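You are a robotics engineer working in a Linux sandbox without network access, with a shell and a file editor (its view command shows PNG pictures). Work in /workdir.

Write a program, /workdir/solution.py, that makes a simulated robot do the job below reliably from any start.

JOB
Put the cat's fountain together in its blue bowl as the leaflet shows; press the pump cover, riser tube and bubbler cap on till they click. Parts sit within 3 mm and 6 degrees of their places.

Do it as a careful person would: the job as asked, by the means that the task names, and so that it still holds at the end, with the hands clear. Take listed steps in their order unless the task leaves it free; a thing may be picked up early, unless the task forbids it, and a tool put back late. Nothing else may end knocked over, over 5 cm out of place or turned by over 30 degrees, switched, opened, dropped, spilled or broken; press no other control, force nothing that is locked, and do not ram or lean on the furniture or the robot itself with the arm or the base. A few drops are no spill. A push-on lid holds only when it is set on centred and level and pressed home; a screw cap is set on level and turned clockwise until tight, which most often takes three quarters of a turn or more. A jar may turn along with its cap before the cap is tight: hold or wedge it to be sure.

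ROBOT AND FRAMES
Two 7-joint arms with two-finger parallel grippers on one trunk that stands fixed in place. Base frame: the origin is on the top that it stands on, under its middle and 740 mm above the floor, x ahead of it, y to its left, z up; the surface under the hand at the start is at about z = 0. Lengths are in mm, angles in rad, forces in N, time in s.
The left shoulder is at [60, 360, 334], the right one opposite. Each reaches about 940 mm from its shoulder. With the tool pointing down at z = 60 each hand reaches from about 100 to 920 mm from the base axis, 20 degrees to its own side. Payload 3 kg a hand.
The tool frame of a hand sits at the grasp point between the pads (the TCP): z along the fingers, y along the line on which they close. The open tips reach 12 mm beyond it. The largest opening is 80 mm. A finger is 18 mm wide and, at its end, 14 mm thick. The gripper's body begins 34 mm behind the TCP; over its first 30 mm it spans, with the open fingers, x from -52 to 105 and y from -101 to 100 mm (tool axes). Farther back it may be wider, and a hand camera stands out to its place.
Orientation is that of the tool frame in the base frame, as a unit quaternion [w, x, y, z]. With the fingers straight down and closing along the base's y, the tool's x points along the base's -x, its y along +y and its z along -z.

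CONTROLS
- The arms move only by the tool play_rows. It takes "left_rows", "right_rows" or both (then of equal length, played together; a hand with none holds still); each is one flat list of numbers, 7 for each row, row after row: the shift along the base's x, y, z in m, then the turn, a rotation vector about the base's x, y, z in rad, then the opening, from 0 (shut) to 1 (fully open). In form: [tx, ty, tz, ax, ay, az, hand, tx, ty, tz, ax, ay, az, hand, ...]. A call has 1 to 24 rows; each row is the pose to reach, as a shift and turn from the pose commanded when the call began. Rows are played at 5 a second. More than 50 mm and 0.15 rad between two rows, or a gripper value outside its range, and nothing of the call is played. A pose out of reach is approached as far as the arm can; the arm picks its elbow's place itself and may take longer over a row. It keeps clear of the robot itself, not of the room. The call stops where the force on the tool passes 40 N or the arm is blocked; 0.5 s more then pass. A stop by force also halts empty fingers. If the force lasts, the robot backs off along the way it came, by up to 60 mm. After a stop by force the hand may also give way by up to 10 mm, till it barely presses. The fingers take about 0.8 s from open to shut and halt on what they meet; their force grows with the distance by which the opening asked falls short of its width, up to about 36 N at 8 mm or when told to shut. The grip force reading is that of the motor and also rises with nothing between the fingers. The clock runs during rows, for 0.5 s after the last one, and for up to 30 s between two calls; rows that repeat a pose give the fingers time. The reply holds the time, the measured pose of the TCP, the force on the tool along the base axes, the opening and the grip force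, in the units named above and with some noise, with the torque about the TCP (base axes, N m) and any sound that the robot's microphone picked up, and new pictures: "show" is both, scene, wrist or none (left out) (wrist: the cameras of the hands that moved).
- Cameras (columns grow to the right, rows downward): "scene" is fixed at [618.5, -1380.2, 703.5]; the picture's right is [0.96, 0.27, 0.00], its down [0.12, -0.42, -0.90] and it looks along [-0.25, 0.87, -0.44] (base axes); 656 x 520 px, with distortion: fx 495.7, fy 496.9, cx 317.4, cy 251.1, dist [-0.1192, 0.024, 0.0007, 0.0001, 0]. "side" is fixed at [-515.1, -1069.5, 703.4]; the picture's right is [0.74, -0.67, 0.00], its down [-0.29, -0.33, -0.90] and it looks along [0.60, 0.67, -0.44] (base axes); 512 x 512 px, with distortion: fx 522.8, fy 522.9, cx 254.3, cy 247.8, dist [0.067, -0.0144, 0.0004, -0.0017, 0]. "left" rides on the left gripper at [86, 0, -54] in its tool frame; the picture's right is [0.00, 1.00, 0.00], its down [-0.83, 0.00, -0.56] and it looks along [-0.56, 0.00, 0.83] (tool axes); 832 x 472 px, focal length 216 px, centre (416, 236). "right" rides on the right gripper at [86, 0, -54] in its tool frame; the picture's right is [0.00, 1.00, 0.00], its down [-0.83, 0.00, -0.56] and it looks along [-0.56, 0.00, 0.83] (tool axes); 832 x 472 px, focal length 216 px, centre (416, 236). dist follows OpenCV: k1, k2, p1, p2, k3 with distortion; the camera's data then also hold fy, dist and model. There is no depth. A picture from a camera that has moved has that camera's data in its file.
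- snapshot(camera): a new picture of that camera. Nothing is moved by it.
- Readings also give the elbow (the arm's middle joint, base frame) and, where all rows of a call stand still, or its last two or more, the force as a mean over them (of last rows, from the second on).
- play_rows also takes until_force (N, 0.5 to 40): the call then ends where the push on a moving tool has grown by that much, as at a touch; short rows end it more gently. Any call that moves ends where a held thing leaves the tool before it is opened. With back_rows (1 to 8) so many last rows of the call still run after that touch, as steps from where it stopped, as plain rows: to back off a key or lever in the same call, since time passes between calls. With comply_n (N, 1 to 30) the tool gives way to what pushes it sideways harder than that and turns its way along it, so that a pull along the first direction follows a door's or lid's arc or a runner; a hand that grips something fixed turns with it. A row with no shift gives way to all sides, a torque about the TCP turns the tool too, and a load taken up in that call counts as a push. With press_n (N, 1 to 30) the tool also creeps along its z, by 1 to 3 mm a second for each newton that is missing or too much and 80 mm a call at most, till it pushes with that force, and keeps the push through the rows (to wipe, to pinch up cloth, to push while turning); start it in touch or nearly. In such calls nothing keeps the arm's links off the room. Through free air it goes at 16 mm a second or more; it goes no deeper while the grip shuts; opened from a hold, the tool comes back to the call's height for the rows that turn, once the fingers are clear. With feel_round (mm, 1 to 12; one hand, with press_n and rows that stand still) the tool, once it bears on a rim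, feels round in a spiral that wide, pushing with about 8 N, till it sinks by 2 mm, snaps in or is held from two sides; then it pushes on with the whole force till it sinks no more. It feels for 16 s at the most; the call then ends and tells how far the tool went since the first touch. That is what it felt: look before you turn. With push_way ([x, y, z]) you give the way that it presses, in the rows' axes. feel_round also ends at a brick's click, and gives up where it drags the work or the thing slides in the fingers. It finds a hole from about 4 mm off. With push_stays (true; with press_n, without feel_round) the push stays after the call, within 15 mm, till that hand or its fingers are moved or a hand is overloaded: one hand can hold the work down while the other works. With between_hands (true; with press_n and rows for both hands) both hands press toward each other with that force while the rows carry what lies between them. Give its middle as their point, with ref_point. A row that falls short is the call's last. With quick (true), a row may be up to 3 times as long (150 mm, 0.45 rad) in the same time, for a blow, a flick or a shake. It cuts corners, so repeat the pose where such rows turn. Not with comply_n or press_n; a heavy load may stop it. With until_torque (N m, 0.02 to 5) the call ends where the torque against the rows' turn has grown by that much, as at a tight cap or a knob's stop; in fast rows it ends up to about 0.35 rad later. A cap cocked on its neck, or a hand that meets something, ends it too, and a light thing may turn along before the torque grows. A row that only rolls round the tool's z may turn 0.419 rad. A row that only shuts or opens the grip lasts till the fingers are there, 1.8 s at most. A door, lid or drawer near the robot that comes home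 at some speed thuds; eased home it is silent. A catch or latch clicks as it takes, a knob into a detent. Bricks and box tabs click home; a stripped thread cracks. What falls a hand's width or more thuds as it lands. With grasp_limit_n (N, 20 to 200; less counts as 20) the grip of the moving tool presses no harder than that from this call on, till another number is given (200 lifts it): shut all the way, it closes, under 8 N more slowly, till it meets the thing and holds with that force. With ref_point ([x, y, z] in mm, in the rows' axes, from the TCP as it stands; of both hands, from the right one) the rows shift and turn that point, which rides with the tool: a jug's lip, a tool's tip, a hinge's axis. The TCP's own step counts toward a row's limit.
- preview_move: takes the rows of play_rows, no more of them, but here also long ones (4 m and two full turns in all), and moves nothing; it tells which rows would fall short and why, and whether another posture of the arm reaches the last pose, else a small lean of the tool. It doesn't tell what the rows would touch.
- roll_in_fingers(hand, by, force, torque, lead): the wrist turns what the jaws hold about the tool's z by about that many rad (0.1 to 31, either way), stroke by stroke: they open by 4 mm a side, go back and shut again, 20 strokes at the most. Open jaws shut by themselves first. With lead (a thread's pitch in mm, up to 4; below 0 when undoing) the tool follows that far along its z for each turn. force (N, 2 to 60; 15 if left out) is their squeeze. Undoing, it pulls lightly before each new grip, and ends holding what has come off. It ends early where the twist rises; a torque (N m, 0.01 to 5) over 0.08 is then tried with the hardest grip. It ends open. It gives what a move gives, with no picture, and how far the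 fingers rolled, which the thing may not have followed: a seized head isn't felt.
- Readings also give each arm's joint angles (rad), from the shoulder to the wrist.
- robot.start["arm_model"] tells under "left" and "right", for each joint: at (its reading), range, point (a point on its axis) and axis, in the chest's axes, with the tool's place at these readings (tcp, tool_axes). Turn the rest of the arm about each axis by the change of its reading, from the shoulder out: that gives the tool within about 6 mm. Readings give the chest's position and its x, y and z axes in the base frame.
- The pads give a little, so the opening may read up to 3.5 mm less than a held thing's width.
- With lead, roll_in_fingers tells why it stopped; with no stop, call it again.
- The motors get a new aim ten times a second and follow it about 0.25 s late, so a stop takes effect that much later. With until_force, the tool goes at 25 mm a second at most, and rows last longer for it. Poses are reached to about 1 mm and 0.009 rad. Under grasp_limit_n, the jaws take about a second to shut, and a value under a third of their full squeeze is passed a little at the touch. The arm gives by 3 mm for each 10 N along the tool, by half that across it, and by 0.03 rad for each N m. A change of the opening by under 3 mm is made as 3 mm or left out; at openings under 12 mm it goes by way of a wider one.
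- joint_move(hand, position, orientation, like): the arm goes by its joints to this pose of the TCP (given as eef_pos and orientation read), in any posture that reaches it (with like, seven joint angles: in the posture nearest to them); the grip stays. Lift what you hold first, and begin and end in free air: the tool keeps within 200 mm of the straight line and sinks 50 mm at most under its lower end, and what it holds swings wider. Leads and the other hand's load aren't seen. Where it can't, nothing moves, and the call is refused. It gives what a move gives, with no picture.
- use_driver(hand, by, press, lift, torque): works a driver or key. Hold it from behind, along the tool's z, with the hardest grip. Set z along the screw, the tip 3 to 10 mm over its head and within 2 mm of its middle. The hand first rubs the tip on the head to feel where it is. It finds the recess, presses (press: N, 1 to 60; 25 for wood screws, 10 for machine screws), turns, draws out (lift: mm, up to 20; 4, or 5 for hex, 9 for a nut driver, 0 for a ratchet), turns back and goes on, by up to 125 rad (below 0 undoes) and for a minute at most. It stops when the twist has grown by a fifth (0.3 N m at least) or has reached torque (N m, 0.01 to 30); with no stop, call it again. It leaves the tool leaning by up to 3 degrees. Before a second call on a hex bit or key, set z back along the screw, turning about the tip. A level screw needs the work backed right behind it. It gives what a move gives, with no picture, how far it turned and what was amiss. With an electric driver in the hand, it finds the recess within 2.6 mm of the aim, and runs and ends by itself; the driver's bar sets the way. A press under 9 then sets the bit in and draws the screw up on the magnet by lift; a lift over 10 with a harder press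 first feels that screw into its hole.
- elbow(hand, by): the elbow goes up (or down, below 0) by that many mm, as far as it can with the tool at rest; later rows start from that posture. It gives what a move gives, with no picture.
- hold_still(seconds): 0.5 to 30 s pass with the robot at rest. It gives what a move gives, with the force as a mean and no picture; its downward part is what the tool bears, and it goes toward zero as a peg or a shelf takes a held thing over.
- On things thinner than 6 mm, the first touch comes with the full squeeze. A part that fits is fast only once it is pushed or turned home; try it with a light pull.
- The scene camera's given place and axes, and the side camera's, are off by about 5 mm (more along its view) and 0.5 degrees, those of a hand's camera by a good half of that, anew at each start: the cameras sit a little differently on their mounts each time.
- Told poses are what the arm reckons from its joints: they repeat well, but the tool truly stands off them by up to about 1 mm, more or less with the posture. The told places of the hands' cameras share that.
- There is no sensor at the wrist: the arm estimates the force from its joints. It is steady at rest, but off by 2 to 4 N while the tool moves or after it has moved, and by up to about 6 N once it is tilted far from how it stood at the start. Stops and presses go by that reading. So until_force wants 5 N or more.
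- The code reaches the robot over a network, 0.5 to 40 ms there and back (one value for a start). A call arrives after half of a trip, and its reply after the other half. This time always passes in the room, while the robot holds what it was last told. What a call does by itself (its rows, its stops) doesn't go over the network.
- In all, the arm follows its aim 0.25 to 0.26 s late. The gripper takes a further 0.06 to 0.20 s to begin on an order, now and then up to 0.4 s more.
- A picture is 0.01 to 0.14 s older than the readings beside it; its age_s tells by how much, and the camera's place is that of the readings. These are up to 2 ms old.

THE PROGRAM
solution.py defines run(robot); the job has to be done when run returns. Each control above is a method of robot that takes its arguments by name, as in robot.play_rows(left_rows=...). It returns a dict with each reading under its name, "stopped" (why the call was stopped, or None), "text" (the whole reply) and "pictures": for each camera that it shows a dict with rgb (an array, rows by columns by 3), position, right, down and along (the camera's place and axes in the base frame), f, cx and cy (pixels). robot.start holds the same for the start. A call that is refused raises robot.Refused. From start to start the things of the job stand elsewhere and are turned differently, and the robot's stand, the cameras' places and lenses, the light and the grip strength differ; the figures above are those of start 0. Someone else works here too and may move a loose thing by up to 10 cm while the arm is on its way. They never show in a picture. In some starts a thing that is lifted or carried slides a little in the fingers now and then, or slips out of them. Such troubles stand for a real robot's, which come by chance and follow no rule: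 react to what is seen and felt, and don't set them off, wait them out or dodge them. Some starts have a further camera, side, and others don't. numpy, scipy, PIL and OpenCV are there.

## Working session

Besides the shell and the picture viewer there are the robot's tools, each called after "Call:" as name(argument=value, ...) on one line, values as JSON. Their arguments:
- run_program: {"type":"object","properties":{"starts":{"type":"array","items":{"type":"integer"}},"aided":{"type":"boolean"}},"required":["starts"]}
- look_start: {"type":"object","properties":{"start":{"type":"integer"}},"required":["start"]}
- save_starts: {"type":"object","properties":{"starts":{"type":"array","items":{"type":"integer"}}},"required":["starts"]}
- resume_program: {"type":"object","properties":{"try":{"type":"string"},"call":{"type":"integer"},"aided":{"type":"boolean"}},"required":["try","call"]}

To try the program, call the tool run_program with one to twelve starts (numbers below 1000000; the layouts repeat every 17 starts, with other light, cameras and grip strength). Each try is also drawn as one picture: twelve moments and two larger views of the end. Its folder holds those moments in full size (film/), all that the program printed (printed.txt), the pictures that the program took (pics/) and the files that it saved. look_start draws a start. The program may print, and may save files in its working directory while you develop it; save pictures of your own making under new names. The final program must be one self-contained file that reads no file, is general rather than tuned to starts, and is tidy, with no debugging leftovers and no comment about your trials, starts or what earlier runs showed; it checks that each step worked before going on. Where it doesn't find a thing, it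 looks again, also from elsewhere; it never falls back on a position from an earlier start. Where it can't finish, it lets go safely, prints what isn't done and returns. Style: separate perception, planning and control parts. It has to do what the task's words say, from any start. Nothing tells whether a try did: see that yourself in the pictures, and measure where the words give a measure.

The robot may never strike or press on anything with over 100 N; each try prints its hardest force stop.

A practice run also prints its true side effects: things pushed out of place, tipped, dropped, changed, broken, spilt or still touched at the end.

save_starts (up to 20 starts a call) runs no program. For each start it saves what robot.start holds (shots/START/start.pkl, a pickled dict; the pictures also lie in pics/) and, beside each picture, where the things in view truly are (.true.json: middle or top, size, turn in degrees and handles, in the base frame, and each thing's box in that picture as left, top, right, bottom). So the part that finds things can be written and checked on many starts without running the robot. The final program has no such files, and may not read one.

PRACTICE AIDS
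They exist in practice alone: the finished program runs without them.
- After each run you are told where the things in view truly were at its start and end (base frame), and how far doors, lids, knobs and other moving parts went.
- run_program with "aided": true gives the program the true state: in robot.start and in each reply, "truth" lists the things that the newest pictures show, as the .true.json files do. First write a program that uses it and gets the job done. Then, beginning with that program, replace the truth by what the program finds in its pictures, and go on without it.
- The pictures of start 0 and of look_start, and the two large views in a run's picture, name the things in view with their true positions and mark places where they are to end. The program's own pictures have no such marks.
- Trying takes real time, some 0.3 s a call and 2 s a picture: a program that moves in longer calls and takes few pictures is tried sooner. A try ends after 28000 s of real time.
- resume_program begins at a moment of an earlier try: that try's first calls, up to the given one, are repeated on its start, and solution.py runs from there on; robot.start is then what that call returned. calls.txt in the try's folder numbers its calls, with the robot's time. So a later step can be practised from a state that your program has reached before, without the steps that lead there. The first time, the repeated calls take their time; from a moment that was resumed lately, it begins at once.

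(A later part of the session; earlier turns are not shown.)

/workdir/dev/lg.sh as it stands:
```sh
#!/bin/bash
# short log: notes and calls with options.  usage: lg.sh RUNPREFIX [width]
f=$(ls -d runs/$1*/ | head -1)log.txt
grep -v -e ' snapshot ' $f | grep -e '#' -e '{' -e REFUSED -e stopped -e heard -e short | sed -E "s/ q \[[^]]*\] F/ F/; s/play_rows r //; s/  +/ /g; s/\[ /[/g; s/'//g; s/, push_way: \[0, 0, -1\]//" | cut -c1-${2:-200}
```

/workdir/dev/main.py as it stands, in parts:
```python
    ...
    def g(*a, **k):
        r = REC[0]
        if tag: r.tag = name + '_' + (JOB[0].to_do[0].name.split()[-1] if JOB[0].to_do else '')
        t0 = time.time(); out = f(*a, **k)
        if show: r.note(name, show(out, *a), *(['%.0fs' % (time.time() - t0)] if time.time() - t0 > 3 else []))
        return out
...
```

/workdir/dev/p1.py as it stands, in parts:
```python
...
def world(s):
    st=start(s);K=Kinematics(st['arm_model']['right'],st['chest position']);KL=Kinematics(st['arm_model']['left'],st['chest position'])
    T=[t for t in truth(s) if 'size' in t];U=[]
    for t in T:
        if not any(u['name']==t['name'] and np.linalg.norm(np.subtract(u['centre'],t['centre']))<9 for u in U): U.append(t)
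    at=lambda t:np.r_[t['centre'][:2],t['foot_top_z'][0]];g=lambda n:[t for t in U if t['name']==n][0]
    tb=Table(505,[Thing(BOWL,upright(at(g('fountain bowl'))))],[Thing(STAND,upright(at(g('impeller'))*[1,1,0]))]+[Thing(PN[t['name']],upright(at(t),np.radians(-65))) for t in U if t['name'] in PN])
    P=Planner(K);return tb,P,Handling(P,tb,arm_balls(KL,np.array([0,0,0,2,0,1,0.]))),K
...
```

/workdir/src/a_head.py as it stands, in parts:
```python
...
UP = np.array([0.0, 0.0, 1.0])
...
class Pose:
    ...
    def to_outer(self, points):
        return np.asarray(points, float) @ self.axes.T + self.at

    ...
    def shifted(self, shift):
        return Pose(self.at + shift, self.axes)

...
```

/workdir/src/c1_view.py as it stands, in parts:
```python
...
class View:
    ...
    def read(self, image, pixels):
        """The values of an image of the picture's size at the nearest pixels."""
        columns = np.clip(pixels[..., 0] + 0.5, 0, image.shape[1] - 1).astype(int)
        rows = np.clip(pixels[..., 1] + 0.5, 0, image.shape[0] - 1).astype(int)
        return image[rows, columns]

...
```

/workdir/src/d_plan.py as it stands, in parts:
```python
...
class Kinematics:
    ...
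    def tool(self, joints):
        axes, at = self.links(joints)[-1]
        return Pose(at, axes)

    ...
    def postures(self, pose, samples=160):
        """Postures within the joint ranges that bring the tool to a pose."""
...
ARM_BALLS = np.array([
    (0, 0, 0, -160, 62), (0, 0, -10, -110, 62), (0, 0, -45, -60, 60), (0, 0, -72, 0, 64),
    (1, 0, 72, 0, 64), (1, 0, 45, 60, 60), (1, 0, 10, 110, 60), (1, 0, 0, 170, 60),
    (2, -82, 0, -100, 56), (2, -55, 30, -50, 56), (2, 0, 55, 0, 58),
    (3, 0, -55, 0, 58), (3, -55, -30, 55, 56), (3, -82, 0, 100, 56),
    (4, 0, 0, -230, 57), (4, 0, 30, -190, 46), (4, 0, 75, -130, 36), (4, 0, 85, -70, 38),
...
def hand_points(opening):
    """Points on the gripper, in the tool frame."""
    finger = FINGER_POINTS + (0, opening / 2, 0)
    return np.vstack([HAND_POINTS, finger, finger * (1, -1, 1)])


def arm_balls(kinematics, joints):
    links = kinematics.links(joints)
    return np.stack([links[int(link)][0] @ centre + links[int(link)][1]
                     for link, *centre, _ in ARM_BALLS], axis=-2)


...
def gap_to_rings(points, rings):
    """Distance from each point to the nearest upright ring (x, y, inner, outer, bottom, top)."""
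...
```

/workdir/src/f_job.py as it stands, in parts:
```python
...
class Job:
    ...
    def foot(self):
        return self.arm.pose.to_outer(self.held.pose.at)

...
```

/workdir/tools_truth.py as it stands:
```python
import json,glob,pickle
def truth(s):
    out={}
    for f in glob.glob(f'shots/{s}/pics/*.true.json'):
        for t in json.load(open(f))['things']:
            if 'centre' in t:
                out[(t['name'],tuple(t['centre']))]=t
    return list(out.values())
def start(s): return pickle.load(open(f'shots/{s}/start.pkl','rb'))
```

```bash
cd /workdir; dev/lg.sh 019_start0 200 | grep -v 'route [0-9]' | cut -c1-190 | head -120
```

```text
 # calibrate [-0.13 -1.74 3.67 -0.07 -0.11 0.07] bowl [294.4 -346.5 0. ] tilt0.0 s0.69
 # inventory disc [392.3 -150.5 -0. ] tilt0.0 s0.83; holde [374.8 -560.4 -0. ] tilt0.0 s0.78; tube [167.5 -576.4 0. ] tilt0.0 s0.84; cap [191. -785.7 -0. ] tilt0.0 s0.83; cup [235. -74.7 0. 
 # fitting ===== motor [239.5 -209.6 0. ] tilt0.0 s0.72 lean 0 h 90 -150 roll 0 put [294. -347. 6.] q [0.37 0.28 0.58 2.78 2.25 -0.2 -2.89] [-0.78 0.2 1. 2.73 2.63 -0.35 0.17]
 # confirm motor [239.2 -209.2 -0.2] tilt0.0 s0.90 T[240.0, -209.0] z0.0 t0
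27 t 43.0 [239.5, -209.5, 22.0] F [1.5, 0.5, 0.4] w 47.9 0.0 {until_force: 10} 
28 t 44.1 [239.6, -209.4, 22.1] F [1.5, 0.3, 0.0] w 30.4 36.3 {grasp_limit_n: 40} 
 # watch_held in grip [1.01 0.57 -0.11] [-0.11 -0.19] s0.73 
 # find_seat [294.5 -346.5 6.2] | bowl [294.5 -346.5 0.2] tilt0.0 s0.70
34 t 56.0 [294.9, -345.0, 42.7] F [-0.8, 2.1, 0.3] w 30.4 35.7 {until_force: 10} 
 # watch_held in grip [1.1 0.96 0.13] [-0.11 -0.38] s0.65 
 # find_seat [294.4 -346.7 6. ] | bowl [294.4 -346.7 0. ] tilt0.0 s0.63
37 t 59.0 [294.7, -345.2, 28.0] F [1.7, 1.1, 11.3] w 30.4 36.2 {until_force: 15} 
 # find_seat [294.3 -346.5 5.7] | bowl [294.3 -346.5 -0.3] tilt0.0 s0.68
 # check_seated motor [294.8 -345.8 6.4] tilt0.6 s0.64; motor [294.8 -345.8 6.4] tilt0.6 s0.64 T[295.0, -346.0] z6.0 t0
 # fitting ===== impel [137.1 -472.4 4. ] tilt0.0 s0.80 lean 15 h 130 -60 roll 0 put [295. -346. 12.] q [-1.41 0.33 0.64 2.83 2.63 -0.35 0.6 ] [-1.79 -0.14 2.3 2.8 2.56 -0.29 -1.02]
 # confirm impel [137.3 -471.4 4. ] tilt0.0 s0.79 T[137.0, -472.0] z4.0 t0
45 t 68.2 [137.1, -471.2, 35.2] F [1.4, 1.1, 1.3] w 35.4 0.1 {until_force: 10} 
46 t 69.3 [137.1, -471.2, 35.2] F [1.5, 1.0, 1.3] w 17.7 35.9 {grasp_limit_n: 40} 
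49 joint_move REFUSED it found no way there; nothing moved [-1.76 -0.07 2.24 2.79 2.61 -0.4 -0.93]
 # watch_held in grip [2.05 -0.15 -0.11] [-0.05 0.06] s0.78 
 # find_seat [294.7 -346.2 11.4] | bowl [294.6 -346.5 -0.1] tilt0.0 s0.67; motor [294.7 -346.2 5.9] tilt0.0 s0.65
54 t 78.4 [293.4, -345.0, 67.1] F [0.8, 0.9, 1.2] w 17.7 35.3 {until_force: 10} 
 # watch_held in grip [2.49 -0.24 -0.46] [-0.41 0.36] s0.73 
 # find_seat [294.8 -346.2 11.4] | bowl [294.7 -346.6 -0.1] tilt0.0 s0.66; motor [294.8 -346.2 5.9] tilt0.0 s0.70
57 t 82.6 [294.0, -344.9, 42.4] F [0.4, -3.0, 2.7] w 17.7 36.2 {until_force: 15} 
 # find_seat [294.4 -345.8 11.2] | bowl [294.4 -346.2 -0.3] tilt0.0 s0.71; motor [294.4 -345.8 5.7] tilt0.0 s0.60
 # check_seated impel [293.9 -344.7 11.2] tilt0.3 s0.74; impel [292.5 -342.5 13.6] tilt0.4 s0.76 T[294.0, -345.0] z11.0 t0
 # fitting ===== cover [118.8 -164.1 -0. ] tilt0.0 s0.75 lean 0 h -90 -105 roll 0 put [294. -346. 24.] q [1.07 0.21 0.41 2.81 2.58 -0.16 0.46] [-0.69 0.21 0.91 2.73 2.61 -0.33 -0.59]
 # confirm cover [119.2 -163.7 -0.1] tilt0.0 s0.86 T[119.0, -163.0] z0.0 t0
67 t 98.2 [119.7, -163.3, 16.2] F [0.9, 2.1, 2.0] w 47.8 0.0 {until_force: 10} 
68 t 99.6 [119.7, -163.2, 16.3] F [0.1, 1.0, 1.5] w 31.1 36.2 {grasp_limit_n: 40} 
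 # watch_held in grip [0.9 0.13 -0.33] [-0.3 0.28] s0.84 
 # find_seat [294.1 -345.9 23.7] | bowl [294.1 -346.3 -0.3] tilt0.0 s0.64; motor [294.1 -345.9 5.6] tilt0.0 s0.56
74 t 107.9 [293.8, -343.9, 52.1] F [0.3, -2.5, 1.4] w 31.1 36.0 {until_force: 10} 
 # watch_held in grip [0.91 -0.15 -0.26] [-0.4 0.34] s0.81 
 # find_seat [294.1 -346. 23.7] | bowl [294.1 -346.3 -0.3] tilt0.0 s0.64; motor [294.1 -346. 5.8] tilt0.0 s0.59
77 t 110.7 [293.7, -345.8, 41.3] F [3.3, 2.2, 10.7] w 31.1 36.0 {until_force: 15} 
78 t 112.8 [294.1, -345.8, 39.9] F [3.0, 1.8, 16.2] w 31.1 35.8 {press_n: 17} [heard: snap]
 # find_seat [294.4 -345.6 23.8] | bowl [294.4 -345.9 -0.2] tilt0.0 s0.65
 # check_seated cover [294.7 -345.9 23.8] tilt0.1 s0.79; cover [294.7 -345.8 23.8] tilt0.2 s0.78 T[295.0, -346.0] z24.0 t0
 # fitting ===== sleev [225.1 -563.9 -0. ] tilt0.0 s0.86 lean 0 h 150 -105 roll 0 put [294. -346. 6.] q [-1.19 0.33 0.46 2.63 2.55 -0.26 0.35] [-0.81 0.2 1.03 2.73 2.64 -0.35 -0.62]
 # confirm sleev [224.9 -563.4 -0.1] tilt0.0 s0.83 T[225.0, -563.0] z0.0 t0
87 t 122.7 [226.0, -563.8, 24.3] F [0.8, 1.6, 3.0] w 71.1 0.0 {until_force: 10} 
88 t 123.8 [226.0, -563.8, 24.4] F [0.8, 1.5, 3.2] w 51.7 2.1 {grasp_limit_n: 40} 
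 # watch_held in grip [7.35 0.15 -3.73] [-1.74 -0.01] s0.67 
 # find_seat [294.2 -346.3 6. ] | bowl [294.2 -346.3 0. ] tilt0.0 s0.66
94 t 131.6 [295.9, -340.4, 47.8] F [-0.7, -0.4, 0.7] w 51.7 1.6 {until_force: 10} 
 # watch_held in grip [7.33 0.44 -3.63] [-1.59 0.03] s0.61 
 # find_seat [294.5 -346.3 5.9] | bowl [294.5 -346.3 -0.1] tilt0.0 s0.66
97 t 135.2 [295.6, -339.5, 33.0] F [0.9, 0.9, 6.5] w 54.6 14.9 {until_force: 15} 
 # find_seat [294.3 -346.4 5.9] | bowl [294.3 -346.4 -0.1] tilt0.0 s0.68
 # check_seated sleev [293.6 -346.2 5.8] tilt0.0 s0.89; sleev [293.6 -346.2 5.8] tilt0.0 s0.89 T[294.0, -346.0] z6.0 t0
 # fitting ===== tube [167.5 -576.4 0. ] tilt0.0 s0.84 lean 0 h 150 -135 roll 0 put [295. -346. 43.] q [-1.93 0.2 0.97 2.71 2.64 -0.36 0.02] [-1.55 0.17 1.73 2.72 2.77 -0.48 -0.26]
 # confirm tube [167.2 -575.8 -0. ] tilt0.0 s0.82 T[167.0, -575.0] z0.0 t0
105 t 145.6 [167.7, -576.0, 44.7] F [1.2, -0.6, 0.9] w 33.7 0.0 {until_force: 10} 
106 t 146.7 [167.7, -576.0, 44.8] F [1.1, -0.6, 1.1] w 17.7 36.2 {grasp_limit_n: 40} 
 # watch_held in grip [1.3 0.61 -0.93] [0.29 -0.1 ] s0.70 
 # find_seat [294.5 -345.8 43.2] | bowl [294.4 -346.4 0.2] tilt0.0 s0.65; cover [294.5 -345.8 24.2] tilt0.0 s0.73
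110 t 152.1 [295.3, -344.7, 105.6] F [0.4, 0.4, 0.6] w 17.7 36.6 {until_force: 10} 
 # watch_held in grip [1.35 0.62 -0.62] [0.21 -0.15] s0.72 
 # find_seat [294.3 -345.8 43. ] | bowl [294.3 -346.3 0. ] tilt0.0 s0.67; cover [294.3 -345.8 24.1] tilt0.0 s0.80
113 t 155.5 [294.6, -344.6, 88.7] F [-0.1, 2.3, 9.2] w 17.7 35.6 {until_force: 15} 
114 t 157.6 [295.2, -344.1, 87.6] F [-0.8, 0.2, 15.4] w 17.7 35.9 {press_n: 17} [heard: snap]
 # find_seat [294.4 -346. 43.1] | bowl [294.4 -346.5 0.1] tilt0.0 s0.68; cover [294.4 -346. 24.1] tilt0.0 s0.73
 # check_seated tube [294.5 -345.8 43.4] tilt0.3 s0.85; tube [294.5 -345.8 43.4] tilt0.3 s0.85 T[295.0, -345.0] z43.0 t0
 # fitting ===== holde [374.8 -560.4 -0. ] tilt0.0 s0.78 lean -47 h -20 -45 roll 0 put [294. -347. 36.] q [-0.67 0.52 0.16 2.2 -0.2 1.26 -0.01] [-0.91 0.08 0.9 2.59 0.53 1.18 0.42]
 # confirm holde [375.2 -560.5 -0.3] tilt0.0 s0.75 T[375.0, -560.0] z0.0 t0
126 t 174.0 [375.2, -560.4, 26.1] F [1.4, -0.7, 2.2] w 57.6 0.1 {until_force: 10} 
127 t 174.9 [375.2, -560.3, 26.0] F [1.6, -0.8, 2.2] w 40.1 36.1 {grasp_limit_n: 40} 
 # watch_held in grip [0.21 -0.3 -0.73] [-0.13 -0.17] s0.66 
 # find_seat [293.8 -346.8 35.8] | bowl [293.8 -346.8 -0.2] tilt0.0 s0.60
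132 t 187.0 [293.8, -346.5, 93.5] F [1.6, 0.7, 1.1] w 40.1 35.5 {until_force: 10} 
 # watch_held in grip [0.24 -0.4 -0.83] [-0.03 -0.17] s0.69 
 # find_seat [293.8 -346.8 36. ] | 
135 t 193.0 [294.0, -346.4, 62.1] F [-0.1, -0.1, 4.0] w 40.1 35.9 {until_force: 15} 
 # find_seat [293.9 -346.4 36.1] | bowl [293.9 -346.4 0.1] tilt0.0 s0.71
 # check_seated holde [293.7 -347.1 67.1] tilt0.2 s0.69; holde [293.3 -346.9 35.2] tilt0.1 s0.86; holde [293.3 -346.9 35.2] tilt0.1 s0.86 T[294.0, -346.0] z36.0 t0
 # fitting ===== cartr [209.4 -671.3 -0. ] tilt0.0 s0.81 lean 15 h -75 -70 roll 0 put [294. -292. 39.] q [-0.27 0.38 -0.55 2.63 2.22 0.07 -1.67] [1.01 0.22 -0.33 2.69 2.64 -0.37 -0.77]
 # confirm cartr [209.4 -670.9 -0.2] tilt0.0 s0.92 T[109.0, -635.0] z0.0 t0 T[209.0, -671.0] z0.0 t0
146 t 208.6 [209.1, -671.4, 22.1] F [1.4, -0.4, 2.8] w 56.3 0.0 {until_force: 10} 
147 t 210.2 [209.1, -671.4, 22.1] F [1.5, -0.4, 2.8] w 38.2 35.7 {grasp_limit_n: 40} 
149 joint_move REFUSED it found no way there; nothing moved [0.38 -0.24 -1.22 2.77 2.17 -0.32 -2.1 ]
 # watch_held in grip [0.16 0.11 -1. ] [0.26 -0.21] s0.83 
 # find_seat [294.2 -292.2 38.5] | bowl [294.5 -346.6 -0.5] tilt0.0 s0.61; holde [294. -347.2 35.3] tilt0.0 s0.54
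155 t 219.6 [293.7, -291.9, 76.2] F [0.1, 1.4, 1.7] w 38.2 35.5 {until_force: 10} 
 # watch_held in grip [0.1 0.36 -0.5 ] [0.4 -0.09] s0.83 
 # find_seat [294.3 -292.1 38.9] | bowl [294.7 -346.6 -0.1] tilt0.0 s0.65; holde [294.3 -347.1 35.9] tilt0.0 s0.59
158 t 223.0 [293.9, -291.5, 61.1] F [-1.2, 1.1, 4.5] w 38.2 36.1 {until_force: 15} 
 # find_seat [294.2 -292.2 38.9] | bowl [294.6 -346.6 -0.1] tilt0.0 s0.60; holde [294.1 -348.8 35.9] tilt0.0 s0.37
 # check_seated cartr [294.2 -291.8 38.6] tilt0.2 s0.86; cartr [294.3 -291.8 38.5] tilt0.2 s0.86 T[109.0, -635.0] z0.0 t0 T[294.0, -291.0] z39.0 t0
 # fitting ===== cartr [108.7 -635.4 -0. ] tilt0.0 s0.78 lean 15 h -30 89 roll 0 put [294. -402. 39.] q [1. -0.29 -2.33 2.75 2.23 -0.02 -3.07] [1.66 -0.46 -1.95 2.66 2.71 -0.42 1.68]
 # confirm cartr [109.2 -635. -0.1] tilt0.0 s0.93 T[109.0, -635.0] z0.0 t0 T[294.0, -291.0] z39.0 t0
167 t 234.1 [109.0, -635.3, 21.5] F [-2.1, 2.4, 2.9] w 56.3 0.1 {until_force: 10} 
168 t 235.9 [109.0, -635.0, 21.4] F [-1.6, 1.2, 3.2] w 38.2 35.6 {grasp_limit_n: 40} 
170 joint_move REFUSED it found no way there; nothing moved [1.54 -0.11 -1.96 2.8 2.43 -0.53 -0.45]
 # watch_held in grip [-0.8 0.17 0.79] [-0.9 -0.09] s0.75 
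 # find_seat [293.1 -401.5 38.8] | bowl [294.2 -346.5 -0.2] tilt0.0 s0.63; holde [293.6 -346.5 35.7] tilt0.0 s0.63
176 t 251.1 [293.5, -400.6, 75.4] F [-0.2, 2.3, 2.1] w 38.2 35.5 {until_force: 10} 
 # watch_held in grip [-0.44 0.2 0.58] [-0.91 -0.16] s0.71 
 # find_seat [293.3 -401.2 38.7] | bowl [294.5 -346.1 -0.3] tilt0.0 s0.61; holde [293.7 -346.2 35.6] tilt0.0 s0.62
179 t 254.5 [293.3, -400.7, 60.4] F [0.6, 0.4, 8.2] w 38.2 36.4 {until_force: 15} 
 # find_seat [293.3 -401.1 38.7] | bowl [294.4 -346.4 -0.3] tilt0.0 s0.65; holde [293.7 -346.1 35.6] tilt0.0 s0.67
 # check_seated cartr [293.1 -401.4 39.1] tilt0.9 s0.81; cartr [293.1 -401.4 39.1] tilt0.9 s0.81 T[199.0, -528.0] z103.0 t0 T[294.0, -291.0] z39.0 t0
 # fitting ===== disc [392.3 -150.5 -0. ] tilt0.0 s0.83 lean -47 h -45 -45 roll 0 put [295. -346. 54.] q [2.57 -0.6 -2.33 2.47 0.4 0.74 0.67] [2.04 -0.13 -2.04 2.59 0.49 1.15 0.46]
 # confirm disc [393.3 -149.9 0.2] tilt0.0 s0.75 T[393.0, -149.0] z0.0 t0
189 t 268.9 [393.3, -149.9, 22.7] F [0.1, 1.4, 0.7] w 44.4 0.0 {until_force: 10} 
190 t 270.5 [393.3, -149.9, 22.7] F [0.6, -0.8, 1.1] w 26.7 36.6 {grasp_limit_n: 40} 
 # watch_held in grip [-0.24 -0.37 0.41] [-0.22 0.01] s0.69 
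 # find_seat [294.4 -346.1 54. ] | bowl [292.4 -349.3 0. ] tilt0.0 s0.49; tube [294.4 -346.1 43. ] tilt0.0 s0.74
195 t 279.7 [295.5, -345.9, 135.0] F [1.1, -0.6, 0.9] w 26.7 35.9 {until_force: 10} 
 # watch_held in grip [-0.03 -0.41 0.48] [-0.07 0.07] s0.65 
 # find_seat [294.4 -345.9 54. ] | tube [294.4 -345.9 43. ] tilt0.0 s0.71
198 t 286.0 [295.4, -345.8, 76.3] F [0.6, -0.4, 1.1] w 26.7 35.7 {until_force: 15} stopped in row 23 (right hand): the force on the tool changed by as much as was asked; the 
 # find_seat [295.1 -343.6 53.8] | bowl [294.2 -346.9 -0.2] tilt0.0 s0.74; tube [295.1 -343.6 42.8] tilt0.0 s0.49
 # !!!!! TROUBLE it does not sit in its place | last: bowl [294.2 -346.9 -0.2] tilt0.0 s0.74; tube [295.1 -343.6 42.8] tilt0.0 s0.49
202 t 290.4 [295.0, -345.7, 154.3] F [0.7, -0.7, -1.4] w 35.7 0.1 {until_force: 15} 
 # inventory disc [294.8 -346.4 54. ] tilt0.3 s0.84; cap [191. -785.7 -0. ] tilt0.0 s0.83; cup [235. -74.7 0. ] tilt0.0 s0.85; stand [137.6 -472.9 0. ] tilt0.0 s0.71
 # fitting ===== disc [294.8 -346.4 54. ] tilt0.3 s0.84 None
 # !!!!! TROUBLE no posture of the arm suits | last: stand [137.2 -472.8 0. ] tilt0.0 s0.75; stand [136.9 -472.9 0. ] tilt0.0 s0.79
214 t 304.8 [170.3, -40.1, 197.7] F [-0.1, -2.2, -0.6] w 80.1 0.0 {until_force: 15} 
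```

```bash
cd /workdir && dev/lg.sh 019_start6 200 | grep -v 'route [0-9]' | grep -e '#' | cut -c1-170 | grep -e watch -e TROUBLE -e check_seated -e calib -e 'find_seat' | tail -48; ls runs/019_start6 | tr '\n' ' '
```

```text
 # find_seat [310.6 -347.9 11.4] | bowl [310.7 -348. -0.1] tilt0.0 s0.67; motor [309.5 -347.9 5.9] tilt0.0 s0.41
 # check_seated impel [312.1 -347.7 11.9] tilt0.5 s0.80; impel [313.8 -346.7 14.6] tilt0.6 s0.79 T[312.0, -349.0] z11.0 t0
 # watch_held in grip [0.99 -0.88 -0.55] [-0.02 -0.02] s0.70 
 # find_seat [310.8 -348. 23.8] | bowl [310.4 -348. -0.2] tilt0.0 s0.62; motor [310.8 -348. 5.8] tilt0.0 s0.55
 # watch_held in grip [0.99 -0.64 -0.26] [-0.18 0.19] s0.75 
 # find_seat [311.1 -348.2 23.8] | bowl [310.7 -348.1 -0.2] tilt0.0 s0.62; motor [311.1 -348.2 5.8] tilt0.0 s0.57
 # find_seat [311.2 -348. 24. ] | bowl [310.8 -348. -0. ] tilt0.0 s0.60
 # check_seated cover [311.1 -347.7 24.4] tilt0.1 s0.77; cover [311.2 -347.7 24.4] tilt0.1 s0.77 T[311.0, -349.0] z24.0 t0
 # watch_held in grip [4.63 -0.58 -3.65] [-1.91 0.16] s0.69 
 # find_seat [310.8 -348. 5.8] | bowl [310.8 -348. -0.2] tilt0.0 s0.60
 # watch_held in grip [2.71 -0.49 -1.84] [-3.45 -0.13] s0.72 
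 # find_seat [310.5 -348. 5.9] | bowl [310.5 -348. -0.1] tilt0.0 s0.64
 # find_seat [310.6 -348.2 6. ] | bowl [310.6 -348.2 -0. ] tilt0.0 s0.61
 # check_seated sleev [310.9 -347.6 6. ] tilt0.1 s0.82; sleev [310.9 -347.6 6. ] tilt0.1 s0.82 T[311.0, -348.0] z6.0 t0
 # watch_held in grip [0.79 -0.33 -0.5 ] [-0.17 -0.25] s0.69 
 # find_seat [311.1 -347.6 43.2] | bowl [310.9 -348.1 0.2] tilt0.0 s0.67; cover [311.1 -347.6 24.3] tilt0.0 s0.72
 # watch_held in grip [0.83 -0.45 -0.3 ] [-0.15 -0.26] s0.71 
 # find_seat [310.8 -347.4 43. ] | bowl [310.6 -347.9 -0. ] tilt0.0 s0.66; cover [310.8 -347.4 24.1] tilt0.0 s0.71
 # find_seat [311.1 -347.6 43.1] | bowl [310.8 -348. 0.1] tilt0.0 s0.65; cover [311.1 -347.6 24.1] tilt0.0 s0.66
 # check_seated tube [311.5 -347.3 43.9] tilt0.5 s0.85; tube [311.5 -347.3 43.9] tilt0.5 s0.85 T[311.0, -348.0] z43.0 t0
 # watch_held in grip [0.54 -0.25 -0.12] [-0.46 0.4 ] s0.62 
 # find_seat [310.5 -348.2 36.4] | bowl [310.5 -348.2 0.4] tilt0.0 s0.63
 # watch_held in grip [0.74 -0.41 0.05] [-0.46 0.5 ] s0.64 
 # find_seat [310.5 -348.2 36. ] | 
 # find_seat [310.7 -348.3 36. ] | bowl [310.7 -348.3 0. ] tilt0.0 s0.66
 # check_seated holde [310.6 -348.1 69.1] tilt0.3 s0.64; holde [309.6 -348.3 35.5] tilt0.1 s0.80; holde [309.6 -348.3 35.5] tilt0.1 s0.80 T[310.0, -349.0] z36.0 t0
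 # watch_held in grip [-0.59 -0.13 -0.51] [0.17 -0.18] s0.79 
 # find_seat [308.7 -293.3 38.9] | bowl [310.1 -348.2 -0.1] tilt0.0 s0.64; holde [309.8 -348.3 35.8] tilt0.0 s0.51
 # watch_held in grip [-0.56 -0.23 -0.83] [0.27 -0.14] s0.83 
 # find_seat [308.4 -294.3 38.6] | bowl [310.3 -348.4 -0.4] tilt0.0 s0.62; holde [309.7 -349.3 35.8] tilt0.0 s0.42
 # find_seat [308.1 -293.6 38.7] | bowl [310.1 -348.2 -0.3] tilt0.0 s0.61; holde [308.9 -348.6 35.7] tilt0.0 s0.45
 # check_seated cartr [307.8 -293.5 38.6] tilt0.5 s0.85; cartr [307.8 -293.5 38.6] tilt0.5 s0.85 T[308.0, -294.0] z39.0 t0 T[177.0, -726.0] z0.0 t0
 # watch_held in grip [0.74 0.68 0.01] [0.11 -0.36] s0.79 
 # find_seat [311. -403.7 39.2] | bowl [311.4 -348.8 0.2] tilt0.0 s0.62; holde [310.6 -348.7 36.1] tilt0.0 s0.51
 # watch_held in grip [0.39 0.69 0.36] [-1.06 -0.5 ] s0.70 
 # find_seat [310.7 -403.8 39.2] | bowl [311.2 -348.8 0.2] tilt0.0 s0.65; holde [310.2 -348.9 36.2] tilt0.0 s0.52
 # find_seat [310.8 -402.6 39.3] | bowl [311.1 -348.8 0.3] tilt0.0 s0.65; holde [310.1 -347.6 36. ] tilt0.0 s0.56
 # check_seated cartr [310.7 -403.2 39.5] tilt0.9 s0.77; cartr [310.7 -403.1 39.4] tilt0.9 s0.76 T[308.0, -294.0] z39.0 t0 T[310.0, -404.0] z39.0 t0
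 # watch_held in grip [0.09 0.18 0.95] [0.1 0.19] s0.66 
 # !!!!! TROUBLE the bowl is not where it was seen | last: disc [389.2 -270.4 123.3] tilt0.1 s0.68; bowl [307.7 -349.1 0. ] tilt0.0 s0.39
 # !!!!! TROUBLE there is no room to set it down | last: disc [389.2 -270.4 123.3] tilt0.1 s0.68; bowl [307.7 -349.1 0. ] tilt0.0 s0.39
 # !!!!! TROUBLE there is no room to set it down | last: disc [389.2 -270.4 123.3] tilt0.1 s0.68; bowl [307.7 -349.1 0. ] tilt0.0 s0.39
 # !!!!! TROUBLE there is no room to set it down | last: disc [389.2 -270.4 123.3] tilt0.1 s0.68; bowl [307.7 -349.1 0. ] tilt0.0 s0.39
 # !!!!! TROUBLE there is no room to set it down | last: disc [389.2 -270.4 123.3] tilt0.1 s0.68; bowl [307.7 -349.1 0. ] tilt0.0 s0.39
 # !!!!! TROUBLE there is no room to set it down | last: disc [389.2 -270.4 123.3] tilt0.1 s0.68; bowl [307.7 -349.1 0. ] tilt0.0 s0.39
 # !!!!! TROUBLE there is no room to set it down | last: disc [389.2 -270.4 123.3] tilt0.1 s0.68; bowl [307.7 -349.1 0. ] tilt0.0 s0.39
 # !!!!! TROUBLE | last: disc [389.2 -270.4 123.3] tilt0.1 s0.68; bowl [307.7 -349.1 0. ] tilt0.0 s0.39
 # !!!!! TROUBLE there is no room to set it down | last: disc [389.2 -270.4 123.3] tilt0.1 s0.68; bowl [307.7 -349.1 0. ] tilt0.0 s0.39
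calls.txt film film.png log.txt pics printed.txt s004_look_from_motor.pkl s004_look_from_motor.png s006_look_from_motor.pkl s006_look_from_motor.png s008_look_from_motor.pkl s008_look_from_motor.png s010_look_from_motor.pkl s010_look_from_motor.png s012_look_from_motor.pkl s012_look_from_motor.png s016_look_from_motor.pkl s016_look_from_motor.png s018_look_from_motor.pkl s018_look_from_motor.png s020_look_from_motor.pkl s020_look_from_motor.png s022_look_from_motor.pkl s022_look_from_motor.png s026_fetch_motor.pkl s026_fetch_motor.png s032_aim_motor.pkl s032_aim_motor.png s034_aim_motor.pkl s034_aim_motor.png s039_check_seated_motor.pkl s039_check_seated_motor.png s044_fetch_impeller.pkl s044_fetch_impeller.png s050_aim_impeller.pkl s050_aim_impeller.png s052_aim_impeller.pkl s052_aim_impeller.png s057_check_seated_impeller.pkl s057_check_seated_impeller.png s062_fetch_cover.pkl s062_fetch_cover.png s069_aim_cover.pkl s069_aim_cover.png s071_aim_cover.pkl s071_aim_cover.png s077_check_seated_cover.pkl s077_check_seated_cover.png s081_fetch_sleeve.pkl s081_fetch_sleeve.png s088_aim_sleeve.pkl s088_aim_sleeve.png s090_aim_sleeve.pkl s090_aim_sleeve.png s095_check_seated_sleeve.pkl s095_check_seated_sleeve.png s101_fetch_tube.pkl s101_fetch_tube.png s110_aim_tube.pkl s110_aim_tube.png s112_aim_tube.pkl s112_aim_tube.png s119_check_seated_tube.pkl s119_check_seated_tube.png s127_fetch_holder.pkl s127_fetch_holder.png s133_aim_holder.pkl s133_aim_holder.png s135_aim_holder.pkl s135_aim_holder.png s140_check_seated_holder.pkl s140_check_seated_holder.png s146_fetch_cartridge.pkl s146_fetch_cartridge.png s154_aim_cartridge.pkl s154_aim_cartridge.png s156_aim_cartridge.pkl s156_aim_cartridge.png s161_check_seated_cartridge.pkl s161_check_seated_cartridge.png s166_fetch_cartridge.pkl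 s166_fetch_cartridge.png s175_aim_cartridge.pkl s175_aim_cartridge.png s177_aim_cartridge.pkl s177_aim_cartridge.png s182_check_seated_cartridge.pkl s182_check_seated_cartridge.png s189_fetch_disc.pkl s189_fetch_disc.png s195_aim_disc.pkl s195_aim_disc.png solution.py state_0_22.pkl state_1_39.pkl state_2_57.pkl state_3_77.pkl state_4_95.pkl state_5_119.pkl state_6_140.pkl state_7_161.pkl state_8_182.pkl 
```

```bash
cd /workdir && grep -v snapshot runs/019_start3/log.txt | sed -n '18,40p' | cut -c1-420
```

```text
16 joint_move r t 19.4 [285.3, -347.7, 95.4] q [-0.96, 0.19, 1.19, 2.76, 2.61, -0.35, -0.73] F [0.2, -2.2, -1.0] w 80.1 0.1   
   # route 1 False
18 joint_move r t 23.7 [285.9, -348.0, 95.6] q [-0.79, 0.15, 0.97, 2.74, 2.76, -0.34, 1.87] F [0.3, 0.1, 1.4] w 80.1 0.0   
   # route 1 False
20 joint_move r t 26.3 [345.6, -344.0, 96.3] q [-0.61, 0.28, 0.8, 2.56, 2.65, -0.44, 0.56] F [-1.6, -0.2, -1.1] w 80.1 0.2   
   # calibrate [-0.57 -2.22  1.64  0.31  0.32  0.16] bowl [ 282.2 -347.1    0. ] tilt0.0 s0.61
   # inventory disc [ 396.2 -118.8   -0. ] tilt0.0 s0.84; holde [ 375.6 -559.1    0. ] tilt0.0 s0.78; tube [ 329.6 -720.3    0. ] tilt0.0 s0.86; cup [ 137.9 -136.7    0. ] tilt0.0 s0.88; cap [ 217.  -735.1   -0. ] tilt0.0 s0.82; cover [ 265.5 -121.1   -0. ] tilt0.0 s0.74; sleev [ 225.  -561.3   -0. ] tilt0.0 s0.80; stand [ 147.1 -450.8    0. ] tilt0.0 s0.71; motor [ 142.2 -265.6   -0. ] tilt0.0 s0.69; cartr [ 203.6 -
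   # fitting ===== motor [ 142.2 -265.6   -0. ] tilt0.0 s0.69 None
   # route 1 False
22 joint_move r t 34.1 [401.0, -138.7, 162.9] q [-0.4, -0.24, 1.08, 2.77, 1.74, 0.4, -0.03] F [-1.3, -1.1, 0.0] w 80.1 0.1   
23 joint_move r t 36.1 [171.3, -237.4, 108.6] q [-0.3, -0.9, 1.49, 2.97, 0.91, 1.36, -0.68] F [1.9, -0.6, -0.9] w 80.1 0.3   
   # confirm motor [ 142.1 -265.9   -0. ] tilt0.0 s0.53 T[142.0, -267.0] z0.0 t0
   # staging lean -59 h 74 90 roll 7 put [ 192. -216.    0.] q [ 0.12  0.23  0.95  2.83 -0.38  1.26  0.28] [ 0.35  0.33  0.73  2.71 -0.58  1.3   0.1 ] 4s
25 play_rows r t 40.9 [171.6, -236.7, 108.4] q [-0.3, -0.9, 1.49, 2.97, 0.91, 1.36, -0.68] F [1.8, -0.8, -0.9] w 47.9 0.0   
   # route 2 False
26 joint_move r t 42.7 [176.9, -255.9, 104.6] q [-0.37, -0.58, 1.52, 2.95, 0.49, 1.16, 0.08] F [2.6, -0.6, 0.6] w 47.9 0.0   
27 joint_move r t 44.7 [145.1, -244.0, 92.2] q [0.13, 0.23, 0.94, 2.83, -0.38, 1.26, 0.28] F [2.4, -2.8, 1.4] w 47.9 0.0   
28 play_rows r t 47.1 [141.6, -260.3, 53.1] q [0.2, 0.41, 0.78, 2.83, -0.56, 1.18, 0.42] F [5.0, -1.6, -0.4] w 47.9 0.0 {'until_force': 10}  ["right hand out of reach, approached as far as the arm can: row 7 (row 7: the arm would meet the robot's body; short by 8.0 mm and 0.0 rad)"]
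29 play_rows r t 48.6 [145.3, -244.2, 92.5] q [0.14, 0.23, 0.94, 2.83, -0.37, 1.26, 0.27] F [2.4, -1.3, 0.9] w 47.9 0.1   
   # !!!!! TROUBLE something is in the fingers' way | last: impel [ 147.  -450.7    4. ] tilt0.0 s0.66; motor [ 142.1 -265.9   -0. ] tilt0.0 s0.53
30 play_rows r t 49.8 [145.4, -243.8, 110.0] q [0.12, 0.1, 1.0, 2.85, -0.27, 1.29, 0.17] F [2.7, -1.2, 1.1] w 47.9 0.0 {'until_force': 15}  
31 play_rows r t 51.0 [145.5, -243.7, 110.0] q [0.12, 0.1, 1.0, 2.85, -0.27, 1.29, 0.18] F [2.6, -1.1, 0.9] w 80.1 0.1   
   # route 1 False
```

```bash
cd /workdir && cat > dev/q1.py <<'EOF'
exec(open('dev/p1.py').read().split("if __name__")[0])
tb,P,H,K=world(3)
q=np.array([0.2, 0.41, 0.78, 2.83, -0.56, 1.18, 0.42]);T=K.tool(q);print(T.at)
for dz in (0,-8,-16):
    t=T.shifted(dz*UP);pts=t.to_outer(hand_points(48));g=gap_to_rings(pts,P.foot[:1]);k=g.argmin();print(dz,'hand',g[k],hand_points(48)[k],pts[k])
    o=K.postures(t);qq=o[np.linalg.norm(o-q,axis=1).argmin()];b=arm_balls(K,qq);print(qq)
    print(' foot',(gap_to_rings(b,P.foot[:1])-ARM_BALLS[:,4]).round(0)[8:])
    root=ARM_BALLS[:,0]<=1
    d=np.linalg.norm(b[:,None]-b[root],axis=-1)-ARM_BALLS[:,4][:,None]-ARM_BALLS[root,4];print(' root',d.min(1).round(0)[8:])
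    d=np.linalg.norm(pts[:,None]-b[root],axis=-1)-ARM_BALLS[root,4];i,j=np.unravel_index(d.argmin(),d.shape);print(' hand-root',d.min(),hand_points(48)[i],pts[i],j)
    print(' mast',gap_to_rings(pts,P.MAST).min(),(gap_to_rings(b,P.MAST)-ARM_BALLS[:,4]).min())
EOF
python3 dev/q1.py; grep -c "" runs/019_start3/log.txt; grep -e staging -e short runs/019_start3/log.txt | cut -c1-330
```

```text
[ 139.93 -260.71   54.08]
0 hand -0.41418457 [ 9. 38. 11.] [  99.58 -263.96   51.31]
[ 0.2   0.41  0.78  2.83 -0.56  1.18  0.42]
 foot [315. 362. 402. 381. 348. 322. 274. 249. 209. 163. 107. 110. 120. 124. 166. 126.  86. 123.]
 root [-70. -12.  58.  58.  74.  90.  93.  91.  74.  65.  74.  96. 120. 147. 193. 169. 133. 169.]
 hand-root 50.026368267706744 [ 96.52  13.   -47.95] [ 112.12 -261.99  159.  ] 0
 mast 83.939285 85.95001220703125
-8 hand -0.41418457 [ 9. 38. 11.] [  99.58 -263.96   43.31]
[ 0.19  0.46  0.76  2.82 -0.61  1.18  0.46]
 foot [311. 356. 396. 373. 342. 316. 268. 243. 204. 158. 102. 107. 117. 123. 166. 126.  86. 123.]
 root [-70. -12.  58.  58.  75.  91.  95.  93.  76.  67.  77. 100. 126. 152. 197. 170. 135. 171.]
 hand-root 51.38201157711427 [ 96.52  13.   -47.95] [ 112.12 -261.99  151.  ] 0
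 mast 83.939285 83.52281188964844
-16 hand -0.41418457 [ 9. 38. 11.] [  99.58 -263.96   35.31]
[ 0.27  0.47  0.69  2.81 -0.61  1.15  0.46]
 foot [309. 354. 392. 371. 338. 312. 264. 239. 199. 153.  98. 103. 115. 122. 166. 126.  86. 123.]
 root [-70. -12.  58.  58.  76.  92.  96.  97.  81.  73.  83. 107. 133. 160. 204. 171. 137. 172.]
 hand-root 53.278158864955415 [ 96.52  13.   -47.95] [ 112.12 -261.99  143.  ] 0
 mast 83.939285 81.53150939941406
250
   # staging lean -59 h 74 90 roll 7 put [ 192. -216.    0.] q [ 0.12  0.23  0.95  2.83 -0.38  1.26  0.28] [ 0.35  0.33  0.73  2.71 -0.58  1.3   0.1 ] 4s
28 play_rows r t 47.1 [141.6, -260.3, 53.1] q [0.2, 0.41, 0.78, 2.83, -0.56, 1.18, 0.42] F [5.0, -1.6, -0.4] w 47.9 0.0 {'until_force': 10}  ["right hand out of reach, approached as far as the arm can: row 7 (row 7: the arm would meet the robot's body; short by 8.0 mm and 0.0 rad)"]
   # staging lean -58 h 74 90 roll 7 put [ 192. -216.    0.] q [ 0.19  0.19  0.9   2.84 -0.35  1.23  0.24] [ 0.44  0.29  0.65  2.72 -0.55  1.26  0.06] 4s
48 play_rows r t 77.3 [142.7, -259.8, 52.9] q [0.26, 0.38, 0.73, 2.84, -0.54, 1.15, 0.39] F [3.7, -2.2, -0.4] w 47.9 0.0 {'until_force': 10}  ["right hand out of reach, approached as far as the arm can: row 7 (row 7: the arm would meet the robot's body; short by 8.0 mm and 0.0 rad)"]
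   # staging lean -49 h 84 90 roll 4 put [ 192. -217.    0.] q [-0.3   0.03  1.43  2.94 -0.26  1.05 -0.12] [-0.05  0.32  1.06  2.79 -0.68  1.17  0.13] 3s
70 play_rows r t 112.5 [144.2, -254.8, 46.8] q [-0.06, 0.36, 0.98, 2.92, -0.69, 1.03, 0.2] F [2.8, -1.6, -0.2] w 47.9 0.1 {'until_force': 10}  ["right hand out of reach, approached as far as the arm can: row 7 (row 7: the arm would meet the robot's body; short by 7.0 mm and 0.0 rad)"]
   # staging lean -58 h 74 90 roll 9 put [ 192. -217.    0.] q [-0.08  0.32  1.13  2.83 -0.47  1.29  0.38] [ 0.22  0.36  0.84  2.71 -0.62  1.32  0.13] 4s
90 play_rows r t 141.6 [141.8, -259.7, 52.0] q [0.04, 0.49, 0.89, 2.82, -0.66, 1.23, 0.52] F [4.2, -2.1, 2.2] w 47.9 0.0 {'until_force': 10}  ["right hand out of reach, approached as far as the arm can: row 7 (row 7: the arm would meet the robot's body; short by 7.0 mm and 0.0 rad)"]
   # staging lean -55 h 78 90 roll 1 put [ 192. -217.    0.] q [ 0.52  0.08  0.6   2.88 -0.25  1.16  0.02] [ 0.66  0.21  0.44  2.75 -0.48  1.18 -0.01] 4s
110 play_rows r t 170.3 [143.2, -258.2, 52.9] q [0.53, 0.26, 0.52, 2.88, -0.42, 1.03, 0.16] F [2.8, -1.3, -0.8] w 47.9 0.0 {'until_force': 10}  ["right hand out of reach, approached as far as the arm can: row 7 (row 7: the arm would meet the robot's body; short by 7.0 mm and 0.0 rad)"]
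   # staging lean -58 h 74 90 roll 8 put [ 192. -216.    0.] q [ 0.17  0.21  0.92  2.84 -0.36  1.25  0.28] [ 0.46  0.29  0.63  2.72 -0.54  1.27  0.06] 4s
131 play_rows r t 204.6 [140.9, -259.9, 52.8] q [0.25, 0.39, 0.74, 2.83, -0.54, 1.16, 0.41] F [3.8, -1.0, 1.0] w 47.9 0.1 {'until_force': 10}  ["right hand out of reach, approached as far as the arm can: row 7 (row 7: the arm would meet the robot's body; short by 8.0 mm and 0.0 rad)"]
   # staging lean -54 h 78 90 roll 0 put [ 192. -216.    0.] q [ 0.18  0.09  0.94  2.89 -0.28  1.15  0.02] [ 0.43  0.23  0.66  2.76 -0.53  1.18  0.02] 4s
152 play_rows r t 236.8 [144.0, -257.8, 52.0] q [0.2, 0.31, 0.78, 2.88, -0.53, 1.06, 0.22] F [2.7, -4.6, 1.4] w 47.9 0.0 {'until_force': 10}  ["right hand out of reach, approached as far as the arm can: row 7 (row 7: the arm would meet the robot's body; short by 8.0 mm and 0.0 rad)"]
```

```bash
cd /workdir && ls -t dev | tr '\n' ' '; grep -l "preview" dev/*.py; ls runs | tr '\n' ' '; ls runs/*/*.pkl | grep -v '/s[0-9][0-9][0-9]_' | grep -v state_ | head -20
```

```text
q1.py d2.py x3.py jm2.py jm.py lg.sh main.py p5.py p4.py p1.py p3.py lay.py p2.py d1.py d3.py c1.py i2.py i1.py sv.py x2.py h1.py x1.py t7.py t6.py g8.py fit2.py t4.py rec.py t5.py core.py t3.py t2.py t1.py g7.py g6.py m6b.npy g5.py fitall.py g4.py zoom.py m6.npy geo3.py geo.py geo2.py geo1.py core0.py e5.py fitguard2.py fitguard.py e4.py vis.py explib.py e3.py e2.py e1.py dev/e2.py
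dev/e3.py
dev/e4.py
002_start0 003_start0 004_start0 005_start0 006_start13 007_start13 008_start6 009_start6 010_start6 011_start6 012_start6 013_start6 014_start6 015_start102 015_start104 015_start106 015_start110 015_start111 015_start113 015_start114 015_start118 016_start0 016_start16 017_start0 018_start0 019_start0 019_start3 019_start6 runs/003_start0/cup0.pkl
runs/004_start0/bowl1.pkl
runs/004_start0/cap0.pkl
runs/004_start0/cover0.pkl
runs/004_start0/cup0.pkl
runs/004_start0/cup1.pkl
runs/004_start0/disc0.pkl
runs/004_start0/foam0.pkl
runs/004_start0/holder0.pkl
runs/004_start0/holder1.pkl
runs/004_start0/motor0.pkl
runs/004_start0/motor1.pkl
runs/004_start0/riser0.pkl
runs/005_start0/y0.pkl
runs/005_start0/y180.pkl
runs/006_start13/bowl0.pkl
runs/006_start13/c2.pkl
runs/006_start13/hand_back.pkl
runs/006_start13/hand_back2.pkl
runs/006_start13/hand_cam.pkl
```

```bash
cd /workdir && cat dev/fitguard2.py; cat dev/e4.py; ls runs/007_start13 | head -20
```

```text
exec(open('dev/fitguard.py').read().split('rows=[]')[0].replace('print(','(lambda *a:0)('))
from scipy.optimize import least_squares
names=list(parts);P=np.vstack([parts[n] for n in names]);lab=np.concatenate([[i]*len(parts[n]) for i,n in enumerate(names)])
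Ws=[];info=[]
for tag,az,z,R,k,r,why,sh,sr,t in D:
    if 'body' not in why or k<=1 or sr>0.01 or z>75: continue
    e=np.array([np.cos(np.radians(az)),np.sin(np.radians(az)),0]);p=e*(r+sh)+[0,0,z]
    Ws.append(P@R.T+p);info.append((tag,az,z,r+sh))
Ws=np.array(Ws)
def dist(x):
    dr=np.hypot(Ws[...,0]-x[0],Ws[...,1]-x[1])-x[2];dz=np.maximum(x[3]-Ws[...,2],Ws[...,2]-x[4])
    return np.hypot(np.maximum(dr,0),np.maximum(dz,0))+np.minimum(np.maximum(dr,dz),0)-x[5]-x[6:][lab]*[0,1,1,1][0]-np.r_[x[6],0,x[7],x[8]][lab]
def dist(x):
    dr=np.hypot(Ws[...,0]-x[0],Ws[...,1]-x[1])-x[2];dz=np.maximum(x[3]-Ws[...,2],Ws[...,2]-x[4])
    return np.hypot(np.maximum(dr,0),np.maximum(dz,0))+np.minimum(np.maximum(dr,dz),0)-x[5]-np.r_[x[6],0,x[7],x[8]][lab]
s=least_squares(lambda x:dist(x).min(1),[3,5,75,50,140,25,0,0,0],loss='cauchy',f_scale=1)
print(s.x);d=dist(s.x);r=d.min(1);l=lab[d.argmin(1)]
for i,n in enumerate(names): print(n,(l==i).sum(),np.percentile(r[l==i],[0,10,25,50,75,90,100]))
for i in np.argsort(-np.abs(r))[:25]:
    w=Ws[i,d[i].argmin()];print(info[i][0],np.round(info[i][1:]),names[l[i]],r[i].round(1),w.round(),end=' | ')
import re
def run(robot):
    b=Bot(robot);h='right';rng=np.random.default_rng(1);D=[]
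    def to(h,p,R):
        q=b.best(h,[(p,R)]);return q is not None and b.go(h,q)
    to('left',[450,300,250],ori(0))
    def probe(h,az,z,R,tag,r0=250,r1=80):
        e=np.array([np.cos(np.radians(az)),np.sin(np.radians(az)),0]);B=np.array([60,-360,z])
        p0,R0=b.cmd[h];rv=list(Rot.from_matrix(R@R0.T).as_rotvec())
        rs=np.linspace(r0,r1,24);rows=[]
        for r in rs: rows+=list((B+e*r-p0)/1000)+rv+[1]
        t=robot.preview_move(**{h+'_rows':[float(v) for v in rows]})['text']
        m=re.search(r'\(row (\d+): (.*?); short by ([\d.]+) mm and ([\d.]+)',t)
        if m: D.append((tag,az,z,R,int(m[1]),rs[int(m[1])-1],m[2],float(m[3]),float(m[4]),t))
        else: D.append((tag,az,z,R,0,r1,'free',0,0,t))
    def Rx(a): return Rot.from_euler('x',a,degrees=True).as_matrix()
    for az in (0,-50,50):
        e=np.array([np.cos(np.radians(az)),np.sin(np.radians(az)),0]);B=np.array([60,-360,130])
        if to(h,B+e*280,ori(az,-40)):
            for k in range(120):
                a=az+rng.uniform(-30,30)
                probe(h,a,rng.choice([20,30,40,70,110]),ori(a+rng.uniform(-50,50),-rng.uniform(25,70))@Rx(rng.uniform(-10,10)),'in',240,80)
        if to(h,B+e*230,ori(az+180,0)):
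            for k in range(120):
                a=az+rng.uniform(-30,30)
                probe(h,a,rng.choice([20,30,40,70,110]),ori(180+a+rng.uniform(-45,45),rng.uniform(0,45))@Rx(rng.uniform(-10,10)),'out',230,80)
    pickle.dump(D,open('probe.pkl','wb'))
calls.txt
film
film.png
pics
printed.txt
probe.pkl
solution.py
```

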